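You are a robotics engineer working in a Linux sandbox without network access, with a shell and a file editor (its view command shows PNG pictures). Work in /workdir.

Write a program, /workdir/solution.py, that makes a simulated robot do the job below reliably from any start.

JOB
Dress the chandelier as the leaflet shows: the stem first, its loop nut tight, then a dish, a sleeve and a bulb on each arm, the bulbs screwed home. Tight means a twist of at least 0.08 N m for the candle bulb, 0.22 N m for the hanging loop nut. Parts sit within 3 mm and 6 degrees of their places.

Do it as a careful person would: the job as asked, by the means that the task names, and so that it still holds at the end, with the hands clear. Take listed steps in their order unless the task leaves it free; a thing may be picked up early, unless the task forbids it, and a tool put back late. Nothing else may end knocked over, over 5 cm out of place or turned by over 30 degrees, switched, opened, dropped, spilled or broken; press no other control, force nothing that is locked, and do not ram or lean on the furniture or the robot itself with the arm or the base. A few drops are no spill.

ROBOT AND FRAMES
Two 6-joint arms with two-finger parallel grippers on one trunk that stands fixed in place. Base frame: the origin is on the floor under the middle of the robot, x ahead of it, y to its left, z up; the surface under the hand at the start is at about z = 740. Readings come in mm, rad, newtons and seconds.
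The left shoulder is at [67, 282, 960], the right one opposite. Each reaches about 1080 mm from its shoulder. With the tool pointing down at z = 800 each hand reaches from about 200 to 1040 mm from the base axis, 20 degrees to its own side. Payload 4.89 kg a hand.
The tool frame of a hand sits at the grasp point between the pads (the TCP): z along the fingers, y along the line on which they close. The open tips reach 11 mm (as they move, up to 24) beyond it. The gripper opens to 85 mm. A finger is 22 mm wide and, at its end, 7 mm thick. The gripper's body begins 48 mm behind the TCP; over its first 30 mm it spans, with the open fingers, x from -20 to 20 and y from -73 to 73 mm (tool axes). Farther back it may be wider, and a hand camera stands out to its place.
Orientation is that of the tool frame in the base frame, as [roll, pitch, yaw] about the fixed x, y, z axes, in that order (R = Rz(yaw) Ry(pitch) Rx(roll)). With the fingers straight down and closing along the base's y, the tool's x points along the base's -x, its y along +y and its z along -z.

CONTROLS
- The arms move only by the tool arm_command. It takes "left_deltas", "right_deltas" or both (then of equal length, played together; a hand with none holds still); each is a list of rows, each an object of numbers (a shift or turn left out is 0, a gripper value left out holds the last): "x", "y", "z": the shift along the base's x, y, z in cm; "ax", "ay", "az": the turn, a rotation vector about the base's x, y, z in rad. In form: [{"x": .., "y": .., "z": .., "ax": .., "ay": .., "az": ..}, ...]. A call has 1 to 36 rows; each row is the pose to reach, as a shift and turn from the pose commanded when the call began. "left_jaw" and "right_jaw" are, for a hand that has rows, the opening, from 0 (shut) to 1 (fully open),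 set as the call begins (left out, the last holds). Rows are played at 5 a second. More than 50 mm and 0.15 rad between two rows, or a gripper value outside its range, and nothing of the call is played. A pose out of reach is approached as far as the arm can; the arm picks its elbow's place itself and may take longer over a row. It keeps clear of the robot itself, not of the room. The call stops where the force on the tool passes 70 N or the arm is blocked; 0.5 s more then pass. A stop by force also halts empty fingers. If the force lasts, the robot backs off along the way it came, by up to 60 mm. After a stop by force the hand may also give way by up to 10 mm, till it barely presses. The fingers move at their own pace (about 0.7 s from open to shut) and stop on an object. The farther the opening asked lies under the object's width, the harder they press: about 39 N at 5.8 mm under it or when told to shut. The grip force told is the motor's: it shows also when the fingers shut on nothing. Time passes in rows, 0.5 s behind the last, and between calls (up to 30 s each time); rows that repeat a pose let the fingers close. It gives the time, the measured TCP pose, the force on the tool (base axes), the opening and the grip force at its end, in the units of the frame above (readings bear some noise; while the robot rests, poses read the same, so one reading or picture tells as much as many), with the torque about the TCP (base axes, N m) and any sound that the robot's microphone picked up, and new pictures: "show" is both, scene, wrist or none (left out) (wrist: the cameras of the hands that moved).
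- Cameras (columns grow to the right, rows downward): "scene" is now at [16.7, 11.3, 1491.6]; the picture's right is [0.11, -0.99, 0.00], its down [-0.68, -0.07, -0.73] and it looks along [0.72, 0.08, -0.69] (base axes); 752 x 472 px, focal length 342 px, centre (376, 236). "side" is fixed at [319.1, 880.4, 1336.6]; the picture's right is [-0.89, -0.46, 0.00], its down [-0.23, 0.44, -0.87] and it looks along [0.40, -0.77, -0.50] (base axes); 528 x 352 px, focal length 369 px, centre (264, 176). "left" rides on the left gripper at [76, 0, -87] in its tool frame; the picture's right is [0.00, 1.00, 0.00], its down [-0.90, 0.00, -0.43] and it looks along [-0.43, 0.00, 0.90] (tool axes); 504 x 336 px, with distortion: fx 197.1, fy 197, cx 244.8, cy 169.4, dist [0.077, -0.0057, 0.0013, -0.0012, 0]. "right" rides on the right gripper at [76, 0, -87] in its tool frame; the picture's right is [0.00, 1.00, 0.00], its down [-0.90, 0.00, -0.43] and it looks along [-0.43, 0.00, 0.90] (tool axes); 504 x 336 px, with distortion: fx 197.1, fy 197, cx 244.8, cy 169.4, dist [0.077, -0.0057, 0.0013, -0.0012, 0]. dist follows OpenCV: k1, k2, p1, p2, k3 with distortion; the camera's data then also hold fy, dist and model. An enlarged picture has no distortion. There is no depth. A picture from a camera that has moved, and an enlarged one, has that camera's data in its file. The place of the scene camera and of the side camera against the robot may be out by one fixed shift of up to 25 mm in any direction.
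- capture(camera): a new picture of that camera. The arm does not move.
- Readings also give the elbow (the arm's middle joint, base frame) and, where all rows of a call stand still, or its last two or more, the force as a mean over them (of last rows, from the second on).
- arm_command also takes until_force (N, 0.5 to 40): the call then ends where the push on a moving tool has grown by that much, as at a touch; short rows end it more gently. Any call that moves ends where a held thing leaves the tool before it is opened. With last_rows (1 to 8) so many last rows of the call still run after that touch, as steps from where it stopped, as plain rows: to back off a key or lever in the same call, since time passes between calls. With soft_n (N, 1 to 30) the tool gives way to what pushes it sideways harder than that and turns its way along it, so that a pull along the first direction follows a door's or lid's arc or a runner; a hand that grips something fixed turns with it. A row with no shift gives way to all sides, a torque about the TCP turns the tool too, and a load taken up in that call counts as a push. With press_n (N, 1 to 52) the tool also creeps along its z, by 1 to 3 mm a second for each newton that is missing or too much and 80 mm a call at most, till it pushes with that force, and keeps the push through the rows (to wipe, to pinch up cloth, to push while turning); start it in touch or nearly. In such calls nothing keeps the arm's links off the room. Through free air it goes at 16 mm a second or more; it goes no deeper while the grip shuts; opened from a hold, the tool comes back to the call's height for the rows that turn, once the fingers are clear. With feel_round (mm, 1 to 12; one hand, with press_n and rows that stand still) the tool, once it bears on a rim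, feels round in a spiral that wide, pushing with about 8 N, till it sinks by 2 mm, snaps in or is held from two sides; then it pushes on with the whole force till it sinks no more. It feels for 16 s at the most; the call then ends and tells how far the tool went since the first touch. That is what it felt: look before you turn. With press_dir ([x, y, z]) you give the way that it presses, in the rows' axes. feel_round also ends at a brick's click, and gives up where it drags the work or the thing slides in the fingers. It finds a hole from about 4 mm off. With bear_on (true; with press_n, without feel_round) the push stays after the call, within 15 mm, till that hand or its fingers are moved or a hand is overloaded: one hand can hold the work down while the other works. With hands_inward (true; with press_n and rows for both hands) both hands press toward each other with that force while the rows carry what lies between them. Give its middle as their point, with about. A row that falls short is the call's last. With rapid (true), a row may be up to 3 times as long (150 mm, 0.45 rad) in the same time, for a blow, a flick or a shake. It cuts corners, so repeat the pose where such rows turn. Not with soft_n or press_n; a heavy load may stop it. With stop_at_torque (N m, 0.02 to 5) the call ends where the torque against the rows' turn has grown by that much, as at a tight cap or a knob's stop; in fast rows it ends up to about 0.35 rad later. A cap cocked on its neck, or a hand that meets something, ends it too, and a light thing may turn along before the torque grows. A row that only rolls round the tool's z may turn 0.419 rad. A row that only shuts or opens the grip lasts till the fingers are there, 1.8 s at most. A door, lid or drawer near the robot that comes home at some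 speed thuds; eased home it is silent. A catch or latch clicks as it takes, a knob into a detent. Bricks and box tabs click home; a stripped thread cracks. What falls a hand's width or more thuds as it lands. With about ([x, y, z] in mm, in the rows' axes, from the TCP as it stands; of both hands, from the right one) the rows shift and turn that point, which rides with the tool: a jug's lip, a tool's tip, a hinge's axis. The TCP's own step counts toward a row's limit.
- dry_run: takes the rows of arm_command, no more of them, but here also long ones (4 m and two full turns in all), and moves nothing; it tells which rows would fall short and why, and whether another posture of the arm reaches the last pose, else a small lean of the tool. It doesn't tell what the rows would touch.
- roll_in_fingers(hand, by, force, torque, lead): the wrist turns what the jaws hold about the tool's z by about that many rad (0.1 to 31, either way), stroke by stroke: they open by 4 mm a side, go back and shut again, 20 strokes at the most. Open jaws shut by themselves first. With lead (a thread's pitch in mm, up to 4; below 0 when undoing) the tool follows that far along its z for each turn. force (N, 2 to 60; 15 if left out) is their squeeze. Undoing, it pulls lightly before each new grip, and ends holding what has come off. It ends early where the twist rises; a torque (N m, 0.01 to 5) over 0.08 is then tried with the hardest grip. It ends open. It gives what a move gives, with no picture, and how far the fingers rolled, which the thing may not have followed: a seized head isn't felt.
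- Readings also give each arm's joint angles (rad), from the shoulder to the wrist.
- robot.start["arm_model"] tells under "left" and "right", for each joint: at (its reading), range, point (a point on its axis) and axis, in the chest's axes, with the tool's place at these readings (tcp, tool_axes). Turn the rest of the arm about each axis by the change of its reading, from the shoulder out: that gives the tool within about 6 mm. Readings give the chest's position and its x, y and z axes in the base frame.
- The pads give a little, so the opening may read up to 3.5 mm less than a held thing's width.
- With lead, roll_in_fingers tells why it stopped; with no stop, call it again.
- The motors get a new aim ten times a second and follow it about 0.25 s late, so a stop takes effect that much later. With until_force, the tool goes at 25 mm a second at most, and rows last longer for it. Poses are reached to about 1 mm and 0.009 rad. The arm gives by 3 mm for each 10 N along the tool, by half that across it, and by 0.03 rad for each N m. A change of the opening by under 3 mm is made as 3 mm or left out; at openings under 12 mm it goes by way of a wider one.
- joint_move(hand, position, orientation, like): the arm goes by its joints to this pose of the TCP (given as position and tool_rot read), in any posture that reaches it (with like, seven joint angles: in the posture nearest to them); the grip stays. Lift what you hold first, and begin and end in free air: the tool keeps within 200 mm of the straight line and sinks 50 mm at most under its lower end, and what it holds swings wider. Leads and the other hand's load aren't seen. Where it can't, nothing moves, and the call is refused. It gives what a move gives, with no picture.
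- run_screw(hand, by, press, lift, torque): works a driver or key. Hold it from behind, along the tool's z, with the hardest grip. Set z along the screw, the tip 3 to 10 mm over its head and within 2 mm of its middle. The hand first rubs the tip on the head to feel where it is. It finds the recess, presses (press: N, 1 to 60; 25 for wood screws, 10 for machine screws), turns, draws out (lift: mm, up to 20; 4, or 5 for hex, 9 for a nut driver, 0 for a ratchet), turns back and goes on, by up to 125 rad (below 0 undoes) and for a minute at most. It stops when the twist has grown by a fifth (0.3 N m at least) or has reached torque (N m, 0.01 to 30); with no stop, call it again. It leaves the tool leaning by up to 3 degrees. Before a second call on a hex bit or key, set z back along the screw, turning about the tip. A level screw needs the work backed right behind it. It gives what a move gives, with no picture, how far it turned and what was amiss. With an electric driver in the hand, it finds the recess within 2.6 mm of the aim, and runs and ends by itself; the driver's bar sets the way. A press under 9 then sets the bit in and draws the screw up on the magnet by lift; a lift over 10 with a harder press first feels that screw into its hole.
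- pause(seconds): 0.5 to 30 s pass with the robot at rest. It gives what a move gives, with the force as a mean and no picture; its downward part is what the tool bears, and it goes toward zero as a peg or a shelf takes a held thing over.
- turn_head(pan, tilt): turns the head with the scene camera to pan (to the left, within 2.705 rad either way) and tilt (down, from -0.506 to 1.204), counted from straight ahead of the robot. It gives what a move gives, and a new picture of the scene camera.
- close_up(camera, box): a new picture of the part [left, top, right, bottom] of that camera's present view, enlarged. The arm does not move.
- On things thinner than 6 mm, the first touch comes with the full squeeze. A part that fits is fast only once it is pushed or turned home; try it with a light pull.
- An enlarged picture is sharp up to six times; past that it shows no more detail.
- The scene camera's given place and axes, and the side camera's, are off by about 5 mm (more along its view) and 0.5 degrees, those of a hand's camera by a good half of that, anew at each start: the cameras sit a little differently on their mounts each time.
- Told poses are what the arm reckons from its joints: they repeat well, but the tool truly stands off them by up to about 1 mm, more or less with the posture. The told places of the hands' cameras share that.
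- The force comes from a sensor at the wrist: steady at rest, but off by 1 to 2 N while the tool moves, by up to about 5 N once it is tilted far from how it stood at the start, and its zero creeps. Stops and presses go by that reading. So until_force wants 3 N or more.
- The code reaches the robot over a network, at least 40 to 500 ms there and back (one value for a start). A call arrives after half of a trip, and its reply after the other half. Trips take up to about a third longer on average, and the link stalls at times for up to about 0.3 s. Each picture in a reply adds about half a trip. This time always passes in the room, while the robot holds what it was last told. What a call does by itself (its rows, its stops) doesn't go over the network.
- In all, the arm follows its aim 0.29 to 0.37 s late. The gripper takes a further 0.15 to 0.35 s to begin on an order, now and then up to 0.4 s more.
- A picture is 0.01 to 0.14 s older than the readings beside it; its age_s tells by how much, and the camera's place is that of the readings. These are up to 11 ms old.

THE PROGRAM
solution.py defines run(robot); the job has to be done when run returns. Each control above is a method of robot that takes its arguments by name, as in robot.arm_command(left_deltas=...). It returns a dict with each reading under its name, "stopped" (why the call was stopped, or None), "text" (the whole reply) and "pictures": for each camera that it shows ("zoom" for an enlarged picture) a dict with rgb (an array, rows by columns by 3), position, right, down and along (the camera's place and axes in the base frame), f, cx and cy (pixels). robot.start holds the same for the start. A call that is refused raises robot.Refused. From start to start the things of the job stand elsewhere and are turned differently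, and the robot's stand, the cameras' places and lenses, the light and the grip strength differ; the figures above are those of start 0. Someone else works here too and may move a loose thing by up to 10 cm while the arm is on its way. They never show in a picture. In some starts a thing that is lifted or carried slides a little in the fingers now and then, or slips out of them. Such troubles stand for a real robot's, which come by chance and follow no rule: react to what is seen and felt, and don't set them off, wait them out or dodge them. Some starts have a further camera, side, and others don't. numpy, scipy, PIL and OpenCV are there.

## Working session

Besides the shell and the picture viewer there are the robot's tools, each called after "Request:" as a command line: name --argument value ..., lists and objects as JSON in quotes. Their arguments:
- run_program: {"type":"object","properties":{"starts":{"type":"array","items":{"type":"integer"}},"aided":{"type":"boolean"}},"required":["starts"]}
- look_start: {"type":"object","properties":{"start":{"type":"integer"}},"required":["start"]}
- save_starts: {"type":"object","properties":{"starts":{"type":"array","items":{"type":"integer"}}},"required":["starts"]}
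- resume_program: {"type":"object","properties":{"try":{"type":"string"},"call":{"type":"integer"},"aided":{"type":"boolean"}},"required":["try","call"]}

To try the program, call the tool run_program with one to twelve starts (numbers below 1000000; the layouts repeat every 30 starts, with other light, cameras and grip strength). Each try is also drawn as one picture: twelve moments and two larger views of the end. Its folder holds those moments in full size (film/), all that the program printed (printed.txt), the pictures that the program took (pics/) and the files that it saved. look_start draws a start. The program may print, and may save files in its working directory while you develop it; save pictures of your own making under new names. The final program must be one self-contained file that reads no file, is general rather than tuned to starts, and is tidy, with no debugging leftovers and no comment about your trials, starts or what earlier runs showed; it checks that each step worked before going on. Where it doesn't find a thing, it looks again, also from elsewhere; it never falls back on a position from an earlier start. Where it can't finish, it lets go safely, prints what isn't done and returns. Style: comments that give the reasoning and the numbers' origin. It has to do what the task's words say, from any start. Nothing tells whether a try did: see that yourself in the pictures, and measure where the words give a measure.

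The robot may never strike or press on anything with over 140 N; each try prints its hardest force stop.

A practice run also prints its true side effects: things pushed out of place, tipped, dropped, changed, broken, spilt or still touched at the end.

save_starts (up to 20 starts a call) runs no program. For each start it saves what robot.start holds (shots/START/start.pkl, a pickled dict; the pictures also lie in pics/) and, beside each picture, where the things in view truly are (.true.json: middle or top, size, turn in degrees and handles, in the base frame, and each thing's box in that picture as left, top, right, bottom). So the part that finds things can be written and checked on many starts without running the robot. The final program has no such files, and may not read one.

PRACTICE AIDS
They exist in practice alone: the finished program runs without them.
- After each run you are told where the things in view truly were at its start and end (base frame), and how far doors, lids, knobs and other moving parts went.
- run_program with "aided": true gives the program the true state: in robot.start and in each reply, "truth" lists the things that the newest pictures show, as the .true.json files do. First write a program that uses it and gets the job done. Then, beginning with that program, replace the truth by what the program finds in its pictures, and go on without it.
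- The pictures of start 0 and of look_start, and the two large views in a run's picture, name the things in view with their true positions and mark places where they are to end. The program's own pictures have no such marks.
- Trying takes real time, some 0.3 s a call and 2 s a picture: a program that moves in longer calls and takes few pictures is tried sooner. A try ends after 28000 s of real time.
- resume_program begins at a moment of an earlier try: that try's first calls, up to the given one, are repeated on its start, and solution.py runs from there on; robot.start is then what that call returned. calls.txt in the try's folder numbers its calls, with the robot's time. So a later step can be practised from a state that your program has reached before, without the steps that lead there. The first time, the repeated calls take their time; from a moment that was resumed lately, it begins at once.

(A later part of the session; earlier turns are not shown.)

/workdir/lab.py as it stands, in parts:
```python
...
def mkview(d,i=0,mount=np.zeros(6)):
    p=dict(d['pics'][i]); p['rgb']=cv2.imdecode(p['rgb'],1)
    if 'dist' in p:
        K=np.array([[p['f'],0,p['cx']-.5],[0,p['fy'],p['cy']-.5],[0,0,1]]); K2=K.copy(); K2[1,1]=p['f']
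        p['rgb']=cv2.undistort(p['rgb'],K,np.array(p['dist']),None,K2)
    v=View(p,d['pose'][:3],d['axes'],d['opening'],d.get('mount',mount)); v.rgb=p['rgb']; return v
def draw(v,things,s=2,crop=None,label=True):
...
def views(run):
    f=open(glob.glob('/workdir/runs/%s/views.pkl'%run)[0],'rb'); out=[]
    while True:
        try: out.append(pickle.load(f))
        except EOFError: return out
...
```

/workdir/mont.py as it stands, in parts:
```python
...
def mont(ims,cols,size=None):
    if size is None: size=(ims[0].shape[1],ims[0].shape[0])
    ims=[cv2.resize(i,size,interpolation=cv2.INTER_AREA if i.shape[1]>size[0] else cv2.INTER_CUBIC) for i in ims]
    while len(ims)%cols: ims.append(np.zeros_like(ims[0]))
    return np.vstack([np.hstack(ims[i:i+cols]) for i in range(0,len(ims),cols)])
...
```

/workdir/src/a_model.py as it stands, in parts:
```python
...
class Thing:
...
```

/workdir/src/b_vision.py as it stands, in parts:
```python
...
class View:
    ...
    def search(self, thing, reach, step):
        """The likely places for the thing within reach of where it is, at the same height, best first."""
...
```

```bash
cd /workdir && cut -c1-260 runs/014_start3/printed.txt | head -150
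```

```text
39 calib [840.2  30.4 740. ] 0.08 [[ 1.4  1.3 -1.  -0.   0.   0.1], [ 3.7  0.8 -5.2  0.1  0.  -0. ]] 28 rms 0.18
39 CK calib 21
39 plan collar[ 798.4 -167.5  739.8] s0.76 right [35. 35.] [0. 0.] 11.70
63 shut 9 collar[ 800.8 -166.9  740. ] s0.78 [-0.5 -0.4  0.4] w 44.00 33.8 [-1.  -0.1  2.7]
68 beside 10 az 70.00 16.76 held [0.6 0.7 1.2] [-0.   0.2] 0.80 target [0.2 1. ] 0.73 w 44.00
77 down 125.37 of 125.00 [-0. -0.] [-1.4  0.3 -1.1] w 44.00 
81 after 11 [ 0.5 -0.4 -0.1] 0.46 [ 1.7 10. ]
81 plan vase[ 685.  -272.5  739.6] s0.74 right [15. 35.] [0. 0.] 11.70
94 shut 12 vase[ 686.3 -271.8  740. ] s0.69 [-0.2 -0.2  0. ] w 53.60 33.7 [-1.1  0.4  0.5]
100 beside 13 az 60.00 20.88 held [-0.3  1.6  0.7] [ 0.4 -0.8] 0.68 target [0.1 0.7] 0.74 w 53.60
104 down 13.49 of 121.00 [0.3 0.6] [-1.8  0.  -1.6] w 53.60 ose now lies on the row's line, as far along as the tool got
110 down 117.19 of 121.00 [-0.5  0.4] [-2.3  0.9  0.1] w 53.60 ose now lies on the row's line, as far along as the tool got
113 after 14 [ 0.5 -0.2  3.1] 0.65 [ 6.4 10. ]
113 plan bead[ 773.9 -253.1  740.3] s0.89 right [20. 35.] [0. 0.] 11.70
126 shut 15 bead[ 773.9 -253.4  740. ] s0.76 [ 0.4 -0.5  0.2] w 40.00 33.4 [-1.1  0.   0.3]
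132 beside 16 az 50.00 22.04 held [0.7 1.1 1.5] [-0.  -0.2] 0.78 target [0.2 0.8] 0.73 w 40.00
138 down 61.77 of 66.00 [0.3 0.3] [-1.5 -0.2  1. ] w 40.00 ose now lies on the row's line, as far along as the tool got
142 after 17 [0.4 0.5 4.3] 0.83 [ 4.8 10. ]
142 plan crown[727.7 -90.3 740. ] s0.80 right [40. 35.] [ 16.1 -19.2] 10.95
154 shut 18 crown[729.  -88.5 740. ] s0.64 [-0.  -0.6  0.1] w 54.00 33.7 [-1.1  0.4  0.4]
159 beside 19 az 50.00 22.78 held [ 0.1  0.7 -1.4] [-0.3 -0. ] 0.66 target [-0.   0.8] 0.71 w 54.00
164 down 29.17 of 31.00 [0.1 0.4] [-1.4  0.3  2.6] w 54.00 
167 after 20 [0.3 0.8 1.9] 0.76 [ 8.2 10. ]
167 CK stem 70
167 plan nut[ 812.6 -364.6  739.8] s0.82 loop120 right [80. 35.] [0. 0.] 11.70
180 shut 21 nut[ 812.3 -364.2  740. ] s0.78 loop120 [-0.2 -0.6 -0.1] w 27.20 33.1 [-1.9  0.5 -0.6]
187 beside 22 az 95.00 21.18 held [ 0.2  0.5 -0.4] [-0.6  0.1] 0.76 target [-0.   0.8] 0.63 w 27.20
192 down 7.42 [ 0.1 -0.1] [-1.2  0.1 -0.2] ose now lies on the row's line, as far along as the tool got
193 pressed 7.42 [-1.4  0.3  1.8] [  6. -14.  -5.]
197 first 110.00 40.00 [833.8  25.7 971.1  40.   34.8] 7.82 [ 2.6 -0.8  2.6] [  8. -13. -11.] None
201 after 23 [0.1 0.8 0.4] 0.74 nut[840.2  30.4 945.3] s0.00 loop80
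201 CK nut0 84
201 arc left -35.00 -330.00 0
209 look 24 [ 0.4 -0.4  0.1] 0.69 [ 840.2   30.4 1018.2  -35.    20. ]
222 stroke 0 w 27.60 [-2.5 -0.6 -0.2] 3.06 az -69.99 -330.08 260 z 944.24 [-2.9 -2.2  0.1] 3.98 
237 stroke 1 w 27.60 [ 1.3 -2.   0.6] 1.98 az -150.04 -330.07 440 z 943.49 [-2.8 -2.7  0.1] 4.97 
251 stroke 2 w 27.60 [ 2.1 -1.8  0.2] 0.96 az -149.99 -329.93 620 z 942.74 [ 3.1 -5.6  0.1] 5.88 
264 stroke 3 w 27.60 [ 2.8 -3.1 -0.1] 1.07 az -149.96 -284.20 754 z 942.19 [ 0.  -0.1  0.3] -1.99 stopped in row 14 (left hand): the torque grew by the amount asked; th
281 curve [4, 4, 5, 5, 5, 4, 2, 5, 5, 3, 2, 1]
283 released -0.97
293 stroke 4 w 27.60 [-0.1 -0.1  0. ] 2.00 az -127.30 -330.03 957 z 941.24 [-3.3 -2.3  0.4] -0.15 
306 stroke 5 w 27.60 [ 1.2 -1.8  0.7] 0.98 az -150.02 -330.00 1137 z 940.49 [-3.1 -2.2  0.3] 3.00 
319 stroke 6 w 27.60 [ 1.4 -1.4  0.3] 2.03 az -150.07 -330.07 1317 z 940.00 [-2.4 -2.7  0.7] -0.96 
327 stroke 7 w 27.60 [ 2.4 -1.6  0.4] 0.82 az -149.97 -178.76 1346 z 940.00 [ 0.2 -0.2  0. ] -11.01 stopped in row 5 (left hand): the torque grew by the amount asked; the
362 curve [2, 11, 5, 12, 10, 15, 7, 13, 20, 14, 27, 21, 31, 33, 33, 33, 28, 31, 29, 27, 22, 24, 21, 14, 15]
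364 released 14.58
370 stroke 8 w 27.60 [-4.4 -3.2  0.8] -4.72 az -47.79 -49.39 1347 z 940.00 [-1.2 -0.5 -0.4] -33.92 stopped in row 2 (left hand): the torque grew by the amount asked; the
404 curve [15, 9, 9, 6, 11, 22, 32, 33, 32, 34, 32, 32, 27, 32, 23, 26, 22, 17, 14, 13, 12, 9, 3, 6, 11]
406 released 11.00
410 stroke 9 w 27.60 [-1.   0.2  0.9] -5.98 az -98.11 -99.18 1348 z 940.00 [ 0.7 -0.5 -0.9] -35.99 stopped in row 2 (left hand): the torque grew by the amount asked; the
433 curve [28, 33, 38, 32, 36, 37, 20, 28, 31, 22, 24, 24, 27, 31, 36, 51]
435 released 50.66
439 look 25 [ 0.3 -0.6 -0. ] 0.34 nut[840.2  30.4 940. ] s0.00 loop-1419
439 CK nut 209
439 plan dish[688.3 321.3 740.2] s0.66 left [-40.  35.] [0. 0.] 11.70
450 shut 26 dish[689.1 321.3 740. ] s0.81 [0.2 0.  0.5] w 55.60 33.6 [ 2.1 -1.3  0.5]
456 beside 27 az -65.00 13.44 held [ 0.6  0.2 -0.4] [ 0.2 -0. ] 0.75 target [ 0.4 -0.5] 0.77 w 55.60
463 down 64.47 of 67.30 [ 0.3 -0.5] [ 2.3 -1.1  5.5] w 55.60 
467 after 28 [ 0.5 -1.1 -0.8] 0.81 [ 6.8 10. ]
467 plan sleeve[890.2 419.4 747.9] s0.73 left [-15.  35.] [0. 0.] 11.70
471 not there 29 [bulb[ 889.6 -357.9  744. ] s0.94, dish[780.5 372.2 739.7] s0.84, dish[713.1 220.7 739.4] s0.81, bulb[ 948.1 -326.   743.8] s0.80, bulb[ 947.6 -262.5  744. ] s0.80, bulb[ 888.  -294.5  744.2] s0.78, bulb[ 889.7 -229.2  743.8] s0.77, sleeve[890
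471 plan sleeve[890.2 355.1 747.9] s0.71 left [-15.  35.] [0. 0.] 11.70
473 not there 30 [bulb[ 889.6 -357.9  744. ] s0.94, dish[780.5 372.2 739.7] s0.84, dish[713.1 220.7 739.4] s0.81, bulb[ 948.1 -326.   743.8] s0.80, bulb[ 947.6 -262.5  744. ] s0.80, bulb[ 888.  -294.5  744.2] s0.78, bulb[ 889.7 -229.2  743.8] s0.77, dish[811.1
473 plan sleeve[890.6 290.8 747.5] s0.63 left [-15.  35.] [0. 0.] 11.70
475 not there 31 [bulb[ 889.6 -357.9  744. ] s0.94, dish[780.5 372.2 739.7] s0.84, dish[713.1 220.7 739.4] s0.81, bulb[ 948.1 -326.   743.8] s0.80, bulb[ 947.6 -262.5  744. ] s0.80, bulb[ 888.  -294.5  744.2] s0.78, bulb[ 889.7 -229.2  743.8] s0.77, sleeve[950
475 plan sleeve[950.3 387.3 747.4] s0.56 left [-15.  35.] [0. 0.] 11.70
477 not there 32 [bulb[ 889.6 -357.9  744. ] s0.94, dish[780.5 372.2 739.7] s0.84, dish[713.1 220.7 739.4] s0.81, bulb[ 948.1 -326.   743.8] s0.80, bulb[ 947.6 -262.5  744. ] s0.80, bulb[ 888.  -294.5  744.2] s0.78, bulb[ 889.7 -229.2  743.8] s0.77, sleeve[950
477 TROUBLE the sleeve was not where it had been seen
480 plan sleeve[890.1 418.9 747.7] s0.45 left [-5. 35.] [0. 0.] 11.70
483 not there 33 [bulb[ 889.6 -357.9  744. ] s0.94, dish[780.5 372.2 739.7] s0.84, dish[713.1 220.7 739.4] s0.81, bulb[ 948.1 -326.   743.8] s0.80, bulb[ 947.6 -262.5  744. ] s0.80, bulb[ 888.  -294.5  744.2] s0.78, bulb[ 889.7 -229.2  743.8] s0.77, dish[811.1
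483 plan sleeve[890.5 290.7 747.6] s0.61 left [-15.  35.] [0. 0.] 11.70
485 not there 34 [bulb[ 889.6 -357.9  744. ] s0.94, dish[780.5 372.2 739.7] s0.84, dish[713.1 220.7 739.4] s0.81, bulb[ 948.1 -326.   743.8] s0.80, bulb[ 947.6 -262.5  744. ] s0.80, bulb[ 888.  -294.5  744.2] s0.78, bulb[ 889.7 -229.2  743.8] s0.77, sleeve[950
485 plan sleeve[950.2 387.4 747.5] s0.57 left [-15.  35.] [0. 0.] 11.70
487 not there 35 [bulb[ 889.6 -357.9  744. ] s0.94, dish[780.5 372.2 739.7] s0.84, dish[713.1 220.7 739.4] s0.81, bulb[ 948.1 -326.   743.8] s0.80, bulb[ 947.6 -262.5  744. ] s0.80, bulb[ 888.  -294.5  744.2] s0.78, bulb[ 889.7 -229.2  743.8] s0.77, sleeve[950
487 plan sleeve[890.1 419.2 747.7] s0.48 left [-5. 35.] [0. 0.] 11.70
489 not there 36 [bulb[ 889.6 -357.9  744. ] s0.94, dish[780.5 372.2 739.7] s0.84, dish[713.1 220.7 739.4] s0.81, bulb[ 948.1 -326.   743.8] s0.80, bulb[ 947.6 -262.5  744. ] s0.80, bulb[ 888.  -294.5  744.2] s0.78, bulb[ 889.7 -229.2  743.8] s0.77, dish[811.1
489 TROUBLE the sleeve was not where it had been seen
493 plan bulb[ 889.6 -357.9  744. ] s0.94 right [95. 50.] [0. 0.] 8.96
509 shut 37 bulb[ 890.5 -358.6  743.5] s1.00 [-0.2  0.1 -0.1] w 33.20 33.4 [-1.9 -0.3 -0.9]
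515 beside 38 az 65.00 29.27 held [0.5 1.2 0.7] [ 0.1 -0.1] 0.80 target [-0.1  0.2] 0.45 w 33.20
519 down 6.37 [0.6 0.3] [-1.5  0.2  0.2] ose now lies on the row's line, as far along as the tool got
521 pressed 6.37 [-1.4  0.3  2.2] [ 12. -14. -19.]
523 first 75.00 40.00 [965.   30.3 928.6  40.1  50.2] 6.57 [1.9 0.9 2.5] [  9. -33. -18.] None
527 after 39 [-0.2 -0.   0.8] 0.99 bulb[965.2  30.6 877.7] s0.00
527 CK bulb0 257
527 arc left -35.00 -80.00 45
537 look 40 [-0.  -0.4  0.6] 0.98 [965.2  30.5 976.8 -34.9  45.1]
545 stroke 0 w 31.60 [-0.9 -1.7  0.4] -1.89 az -35.00 -80.12 45 z 877.38 [-1.9  0.1  0.7] -29.01 
554 stroke 1 w 33.60 [-1.7 -2.4  0.4] -0.72 az -35.00 -80.01 90 z 877.03 [-3.  -0.9  1.7] -21.86 
563 stroke 2 w 32.80 [-1.5 -1.8  0.4] -1.72 az -35.00 -79.99 135 z 876.68 [-4.1 -0.3  1.8] -23.91 
573 stroke 3 w 33.60 [-2.  -2.   0.7] -1.68 az -35.00 -80.04 180 z 876.33 [-1.4 -2.   3.7] -28.69 
583 stroke 4 w 32.40 [-2.4 -3.   0.5] 7.33 az -35.00 -79.87 225 z 875.98 [-5.   0.   2.7] -21.92 
592 stroke 5 w 33.60 [-1.4 -1.9  0.6] -3.66 az -35.00 -80.11 270 z 875.64 [ 0.  -1.9  1.8] -26.72 
601 stroke 6 w 32.80 [-2.6 -2.8  1.8] 0.27 az -35.00 -80.05 315 z 875.28 [-3.3 -1.9  3.4] -27.86 
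610 stroke 7 w 33.60 [-1.2 -2.8  2.8] 3.38 az -35.00 -80.00 360 z 874.94 [-0.4 -2.1  4.2] -27.79 
620 stroke 8 w 32.80 [-1.3 -2.3  2.6] -0.71 az -35.00 -79.97 405 z 874.59 [-4.5  0.8  3.4] -28.99 
629 stroke 9 w 33.20 [-2.8 -1.6  1.5] 2.47 az -35.00 -80.02 450 z 874.24 [-1.2 -1.6  3.5] -22.50 
638 stroke 10 w 33.20 [-2.3 -3.   0.8] 1.53 az -35.00 -80.00 495 z 873.89 [-4.5  0.7  2.2] -28.81 
648 stroke 11 w 32.80 [-2.6 -1.2  1.4] -2.58 az -35.00 -80.07 540 z 873.54 [-2.1 -1.5  3.1] -31.62 
658 stroke 12 w 32.80 [-2.5 -1.8  1.5] 0.24 az -35.00 -80.07 585 z 873.19 [-1.  -1.6  3.2] -30.83 
667 stroke 13 w 33.20 [-1.7 -1.9  0.7] -0.75 az -35.00 -79.92 630 z 872.84 [ 0.1 -2.4  3.3] -30.75 
676 stroke 14 w 32.80 [-3.1 -2.1  1.7] 2.36 az -35.00 -80.07 675 z 872.49 [ 0.  -1.6  2.9] -26.64 
685 stroke 15 w 32.80 [-2.  -1.7  0.5] -0.67 az -35.00 -80.04 720 z 872.14 [-3.3 -1.9  3.5] -24.80 
694 stroke 16 w 32.80 [-0.1 -2.3  0.6] 1.33 az -35.00 -79.94 765 z 871.79 [-1.6 -1.8  2.3] -24.73 
703 stroke 17 w 32.40 [-1.3 -1.9  0.9] -7.62 az -35.00 -80.01 810 z 871.44 [-0.7 -1.8  1.7] -29.74 
713 stroke 18 w 33.60 [-1.6 -2.2  0.6] -2.58 az -35.00 -80.00 855 z 871.09 [-1.9 -2.2  3.9] -25.71 
722 stroke 19 w 32.80 [-1.6 -2.2  0.3] 1.32 az -35.00 -80.07 900 z 870.74 [-0.4 -2.1  4.3] -26.74 
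732 stroke 20 w 33.60 [-1.8 -2.6  0.7] 1.56 az -35.00 -80.02 945 z 870.39 [ 0.4 -1.4  3.7] -34.60 
741 stroke 21 w 31.60 [-2.  -2.3  0.9] -1.58 az -35.00 -80.01 990 z 870.04 [-1.  -1.5  2.8] -29.69 
750 stroke 22 w 33.60 [-1.2 -2.   0.3] -2.78 az -35.00 -80.05 1035 z 869.69 [ 1.8 -3.3  3.1] -31.62 
760 stroke 23 w 32.80 [-2.4 -2.5  0.8] -1.46 az -35.00 -79.94 1080 z 869.50 [-4.7 -1.8  4. ] -10.68 
768 stroke 24 w 33.20 [-2.2 -1.5  0.3] -3.75 az -35.00 -36.82 1082 z 869.50 [ 0.2 -1.3  0.6] -13.62 stopped in row 2 (left hand): the torque grew by the amount asked; the
773 curve [15, 10, 10, 24]
775 released 26.96
778 look 41 [-0.1 -0.4  0.8] 0.98 bulb[965.2  30.6 869.5] s0.00
778 plan dish[692.4 405.3 740.3] s0.61 left [-5. 35.] [0. 0.] 11.70
790 shut 42 dish[693.9 405.6 740. ] s0.82 [-0.1  0.2  0.1] w 54.00 33.1 [ 1.6 -1.3  0.1]
796 beside 43 az -35.00 24.74 held [ 0.5  0.2 -0.3] [-0.1  0.4] 0.70 target [ 0.6 -0.6] 0.75 w 54.00
802 down 64.87 of 67.30 [ 0.6 -0.2] [ 2.  -2.   4.5] w 54.00 
806 after 44 [ 1.1 -0.5 -1. ] 0.80 [ 6.8 10. ]
806 plan sleeve[890.6 290.7 747.5] s0.62 left [-15.  35.] [0. 0.] 11.70
809 not there 45 [bulb[ 890.1 -294.3  743.9] s0.87, dish[780.9 372.1 739.8] s0.84, dish[713.1 220.7 739.4] s0.81, bulb[ 948.1 -326.   743.8] s0.80, bulb[ 889.7 -229.2  743.8] s0.77, bulb[ 950.1 -263.1  744.1] s0.76, sleeve[950.6 323.5 747.2] s0.70, dish[811.1 
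809 plan sleeve[950.4 387.5 747.4] s0.57 left [-15.  35.] [0. 0.] 11.70
811 not there 46 [bulb[ 890.1 -294.3  743.9] s0.87, dish[780.9 372.1 739.8] s0.84, dish[713.1 220.7 739.4] s0.81, bulb[ 948.1 -326.   743.8] s0.80, bulb[ 889.7 -229.2  743.8] s0.77, bulb[ 950.1 -263.1  744.1] s0.76, sleeve[950.6 323.5 747.2] s0.70, dish[811.1 
811 plan sleeve[890.1 419.1 747.7] s0.46 left [-5. 35.] [0. 0.] 11.70
813 not there 47 [bulb[ 890.1 -294.3  743.9] s0.87, dish[780.9 372.1 739.8] s0.84, dish[713.1 220.7 739.4] s0.81, bulb[ 948.1 -326.   743.8] s0.80, bulb[ 889.7 -229.2  743.8] s0.77, bulb[ 950.1 -263.1  744.1] s0.76, dish[811.1 235.1 739.8] s0.68, sleeve[950.8 
813 plan sleeve[890.7 290.6 747.6] s0.63 left [-15.  35.] [0. 0.] 11.70
816 not there 48 [bulb[ 890.1 -294.3  743.9] s0.87, dish[780.9 372.1 739.8] s0.84, dish[713.1 220.7 739.4] s0.81, bulb[ 948.1 -326.   743.8] s0.80, bulb[ 889.7 -229.2  743.8] s0.77, bulb[ 950.1 -263.1  744.1] s0.76, sleeve[950.5 323.4 747.2] s0.68, dish[811.1 
816 TROUBLE the sleeve was not where it had been seen
819 plan sleeve[950.3 387.4 747.4] s0.57 left [-15.  35.] [0. 0.] 11.70
823 not there 49 [bulb[ 890.1 -294.3  743.9] s0.87, dish[780.9 372.1 739.8] s0.84, dish[713.1 220.7 739.4] s0.81, bulb[ 948.1 -326.   743.8] s0.80, bulb[ 889.7 -229.2  743.8] s0.77, bulb[ 950.1 -263.1  744.1] s0.76, sleeve[950.5 323.4 747.2] s0.68, dish[811.1 
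823 plan sleeve[890.2 419.2 747.7] s0.46 left [-5. 35.] [0. 0.] 11.70
825 not there 50 [bulb[ 890.1 -294.3  743.9] s0.87, dish[780.9 372.1 739.8] s0.84, dish[713.1 220.7 739.4] s0.81, bulb[ 948.1 -326.   743.8] s0.80, bulb[ 889.7 -229.2  743.8] s0.77, bulb[ 950.1 -263.1  744.1] s0.76, dish[811.1 235.1 739.8] s0.68, sleeve[950.6 
825 plan sleeve[890.5 290.8 747.6] s0.63 left [-15.  35.] [0. 0.] 11.70
827 not there 51 [bulb[ 890.1 -294.3  743.9] s0.87, dish[780.9 372.1 739.8] s0.84, dish[713.1 220.7 739.4] s0.81, bulb[ 948.1 -326.   743.8] s0.80, bulb[ 889.7 -229.2  743.8] s0.77, bulb[ 950.1 -263.1  744.1] s0.76, sleeve[950.6 323.4 747.2] s0.69, dish[811.1 
827 plan sleeve[950.4 387.4 747.5] s0.56 left [-15.  35.] [0. 0.] 11.70
829 not there 52 [bulb[ 890.1 -294.3  743.9] s0.87, dish[780.9 372.1 739.8] s0.84, dish[713.1 220.7 739.4] s0.81, bulb[ 948.1 -326.   743.8] s0.80, bulb[ 889.7 -229.2  743.8] s0.77, bulb[ 950.1 -263.1  744.1] s0.76, sleeve[950.6 323.4 747.2] s0.69, dish[811.1 
829 TROUBLE the sleeve was not where it had been seen
832 plan bulb[ 890.1 -294.3  743.9] s0.87 right [15. 45.] [0. 0.] 9.38
847 shut 53 bulb[ 889.6 -294.1  743.5] s1.00 [0.1 0.  0.5] w 32.40 33.7 [-1.3 -0.3  3.6]
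854 beside 54 az 45.00 13.12 held [ 0.6  1.7 -0.5] [ 0.1 -0.2] 0.82 target [0.2 0.4] 0.61 w 32.80
859 down 7.81 [-0.   0.5] [-1.5  0.6  0.6] ose now lies on the row's line, as far along as the tool got
861 pressed 7.81 [-1.3  3.2  1.9] [  4. -20. -18.]
862 first 45.00 45.00 [878.4 148.5 929.1  45.   45.1] 7.81 [-1.3  3.2  2. ] [  3. -19. -18.] None
865 after 55 [0.  0.1 1.8] 0.99 bulb[878.6 149.3 876.5] s0.00
865 CK bulb1 416
865 arc left -25.00 -330.00 0
874 look 56 [ 0.8 -0.7  1.6] 0.80 [878.6 149.3 975.5 -25.   20. ]
892 stroke 0 w 32.80 [-1.5 -2.4  0.6] -3.01 az -25.00 -330.05 305 z 874.13 [ 1.  -3.9  2.1] -1.72 
908 stroke 1 w 32.80 [-0.3 -3.1  0.2] 0.16 az -25.00 -329.94 610 z 871.75 [ 0.1 -3.1  0.1] 2.17 
```

View /workdir/start0/pics/000_scene.png

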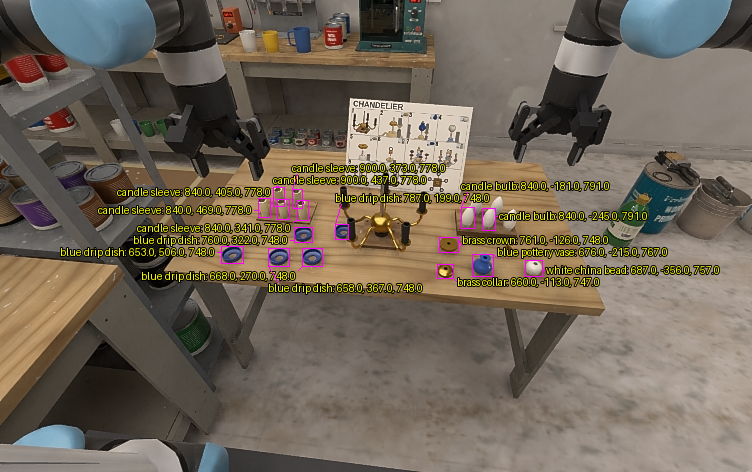

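```bash
cd /workdir && cat mont.py truth.py; python3 - <<'E'
import cv2,numpy as np,glob
from mont import mont
ims=[]
for s in range(30):
    im=cv2.imread(glob.glob(f'shots/{s}/pics/*scene.png')[0])
    g=im.astype(int); m=((g.min(2)>170)&(np.ptp(g,axis=2)<45)).astype('u1'); m[:60]=0; m[260:]=0; m[:,:200]=0; m[:,560:]=0
    m=cv2.morphologyEx(m,cv2.MORPH_CLOSE,np.ones((9,9),'u1'))
    n,l,st,c=cv2.connectedComponentsWithStats(m); k=1+np.argmax(st[1:,4]) if n>1 else 0
    ims.append(cv2.getRectSubPix(im,(160,110),tuple(map(float,c[k]))))
cv2.imwrite('v/a.png',mont(ims,6,(320,220)))
E
```

```text
import sys,cv2,numpy as np
def mont(ims,cols,size=None):
    if size is None: size=(ims[0].shape[1],ims[0].shape[0])
    ims=[cv2.resize(i,size,interpolation=cv2.INTER_AREA if i.shape[1]>size[0] else cv2.INTER_CUBIC) for i in ims]
    while len(ims)%cols: ims.append(np.zeros_like(ims[0]))
    return np.vstack([np.hstack(ims[i:i+cols]) for i in range(0,len(ims),cols)])
if __name__=='__main__':
    out=sys.argv[1]; cols=int(sys.argv[2]); w=int(sys.argv[3])
    ims=[cv2.imread(f) for f in sys.argv[4:]]
    h=int(w*ims[0].shape[0]/ims[0].shape[1])
    cv2.imwrite(out,mont(ims,cols,(w,h)))
import json,glob,numpy as np
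def things(s):
    seen={}
    for f in glob.glob(f'shots/{s}/pics/*.true.json'):
        for t in json.load(open(f))['things']: seen[(t['name'],tuple(t['centre']))]=t
    L=[(n.split()[-1],np.array(c)) for n,c in seen]
    sl=np.array([c for n,c in L if n=='sleeve']); S=np.array([sl[:,0].min()-50,sl[:,1].min()-261])
    return L,S
```

View /workdir/v/a.png

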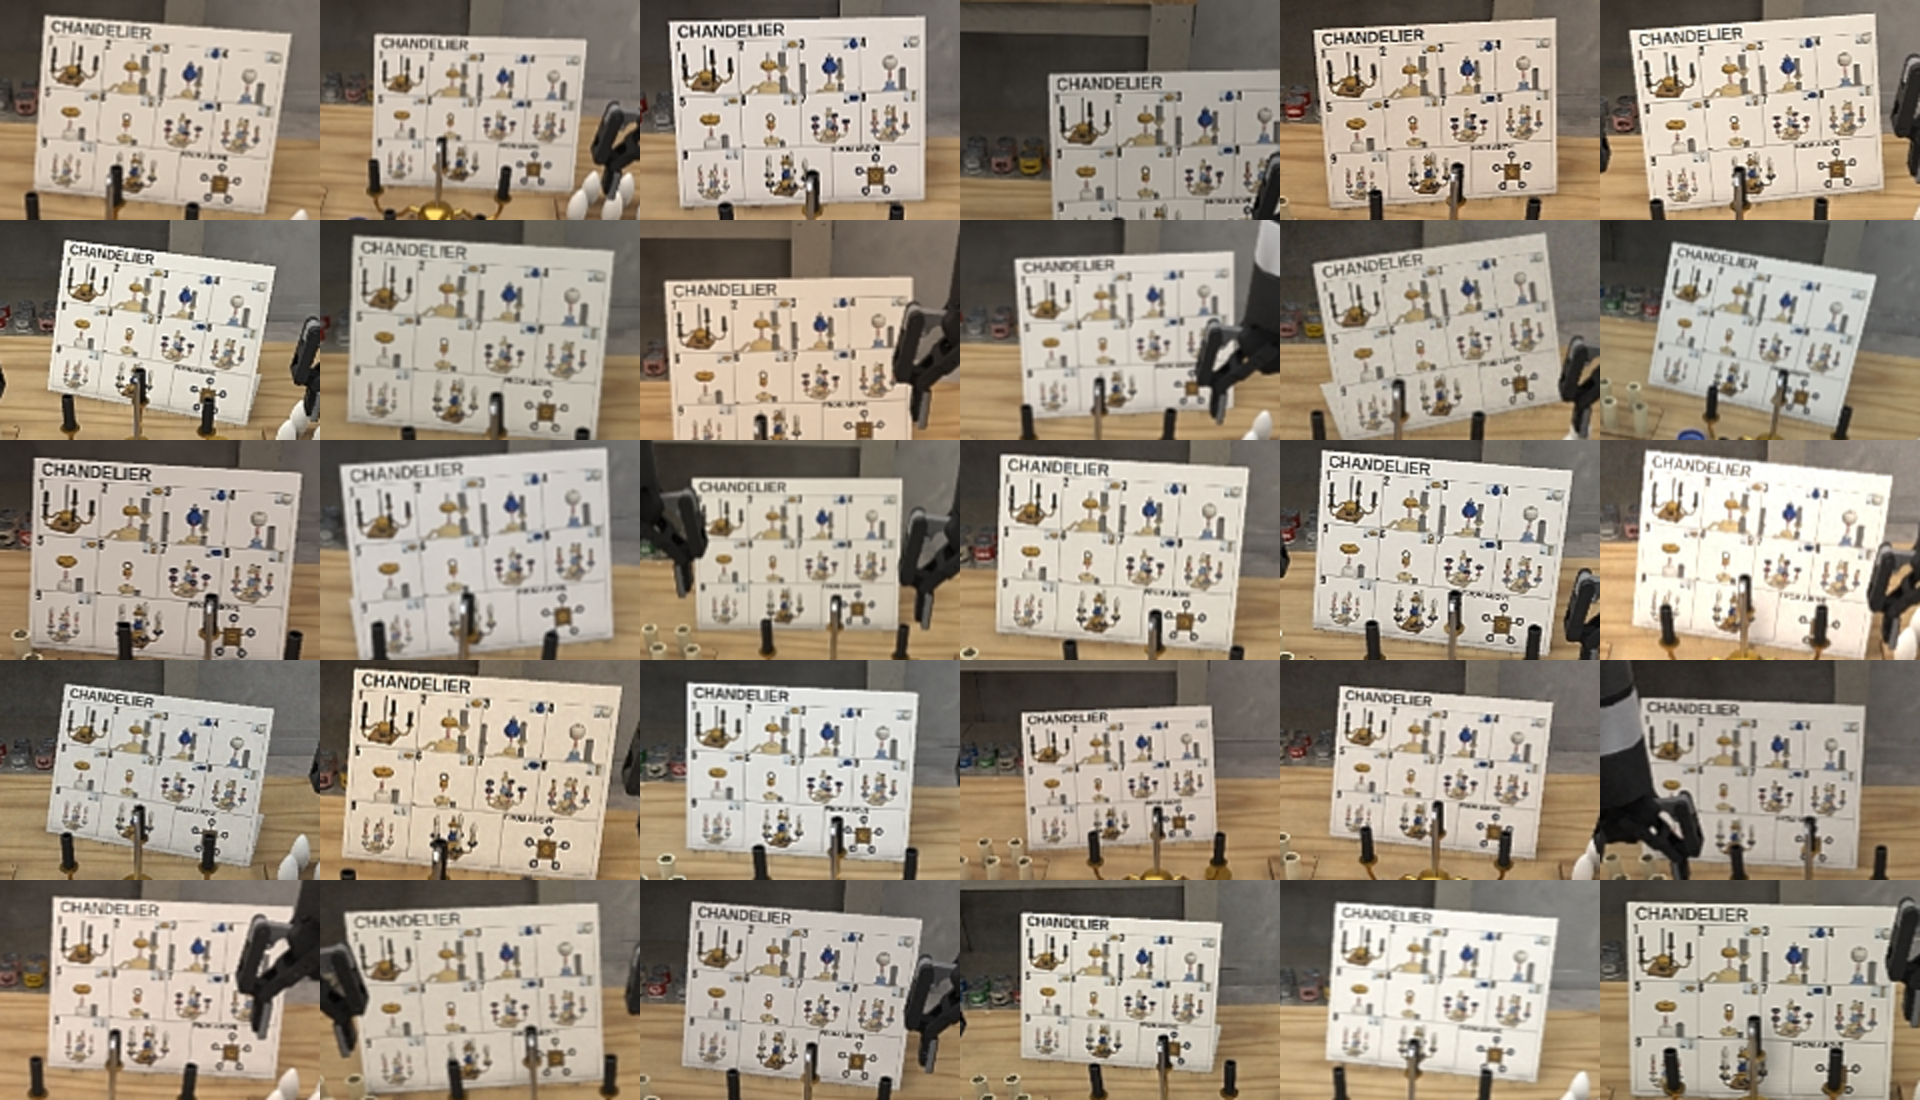

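```bash
cd /workdir && cat > t9.py <<'E'
from lab import *
import time
ims=[]
for run,ns in (('014_start1',(52,53,54)),('014_start0',(51,52,53)),('014_start3',(29,30,31)),('014_start25',(45,46,47))):
    V=views(run)
    for n in ns:
        if n>=len(V): continue
        d=V[n]; v=mkview(d); t0=time.time()
        found=v.search(Thing('sleeve',np.r_[d['pose'][:2],748]),140,3.0)
        print(run,n,d['tag'],'%.1fs'%(time.time()-t0),[(t.foot.round(1).tolist(),round(t.score,2)) for t in found])
        ims.append(draw(v,found,2))
cv2.imwrite('v/a.png',mont(ims,3,(640,427)))
E
python3 t9.py
```

```text
014_start1 52 take 0.4s [([949.8, 322.4, 747.6], np.float64(0.71)), ([889.7, 418.6, 747.6], np.float64(0.56)), ([948.0, 383.9, 748.0], np.float64(0.33)), ([871.2, 428.1, 747.9], np.float64(0.2))]
014_start1 53 take 0.5s [([889.8, 418.8, 747.5], np.float64(0.98)), ([950.2, 386.6, 747.4], np.float64(0.73)), ([889.9, 290.6, 747.7], np.float64(0.71)), ([950.1, 322.5, 747.6], np.float64(0.65)), ([889.9, 354.7, 747.7], np.float64(0.53))]
014_start1 54 take 0.5s [([889.7, 290.9, 747.6], np.float64(0.96)), ([950.1, 322.9, 747.4], np.float64(0.79)), ([950.0, 386.9, 747.7], np.float64(0.59)), ([889.8, 418.6, 747.9], np.float64(0.34)), ([894.3, 266.3, 748.0], np.float64(0.19))]
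014_start0 51 take 0.4s [([899.7, 436.9, 747.5], np.float64(0.98)), ([899.8, 372.7, 747.5], np.float64(0.69)), ([839.7, 469.0, 747.7], np.float64(0.42))]
014_start0 52 take 0.5s [([839.6, 468.9, 747.5], np.float64(0.97)), ([900.0, 436.7, 747.4], np.float64(0.68)), ([839.7, 340.6, 747.7], np.float64(0.64)), ([899.9, 372.7, 747.7], np.float64(0.6)), ([839.7, 404.9, 747.7], np.float64(0.52))]
014_start0 53 take 0.5s [([839.8, 340.8, 747.5], np.float64(0.96)), ([900.2, 372.9, 747.3], np.float64(0.79)), ([900.1, 436.8, 747.5], np.float64(0.54)), ([840.1, 468.8, 747.6], np.float64(0.39)), ([836.5, 412.6, 748.0], np.float64(0.07))]
014_start3 29 take 0.5s [([890.3, 419.1, 747.5], np.float64(0.97)), ([950.7, 387.0, 747.4], np.float64(0.71)), ([890.5, 354.9, 747.4], np.float64(0.69)), ([890.6, 290.8, 747.5], np.float64(0.63)), ([950.8, 322.9, 747.5], np.float64(0.62))]
014_start3 30 take 0.5s [([950.4, 322.6, 747.3], np.float64(0.73)), ([890.2, 290.5, 747.4], np.float64(0.7)), ([950.3, 386.9, 747.3], np.float64(0.66)), ([887.2, 353.1, 747.9], np.float64(0.24))]
014_start3 31 take 0.5s [([890.2, 291.1, 747.4], np.float64(0.95)), ([950.5, 323.3, 747.2], np.float64(0.75)), ([950.3, 387.3, 747.4], np.float64(0.56)), ([890.0, 418.9, 747.9], np.float64(0.31)), ([889.9, 370.2, 748.0], np.float64(0.19))]
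014_start25 45 take 0.5s [([900.1, 335.7, 747.6], np.float64(0.96)), ([900.3, 271.4, 747.5], np.float64(0.74)), ([839.7, 367.7, 747.9], np.float64(0.51)), ([829.7, 224.6, 748.0], np.float64(0.08))]
014_start25 46 take 0.4s [([840.2, 367.9, 747.5], np.float64(0.96)), ([900.6, 336.0, 747.3], np.float64(0.69)), ([840.6, 239.7, 747.6], np.float64(0.68)), ([900.7, 272.0, 747.5], np.float64(0.61)), ([840.4, 303.8, 747.5], np.float64(0.56))]
014_start25 47 take 0.2s [([844.8, -352.8, 748.0], np.float64(0.26)), ([838.9, -279.5, 748.0], np.float64(0.15))]
```

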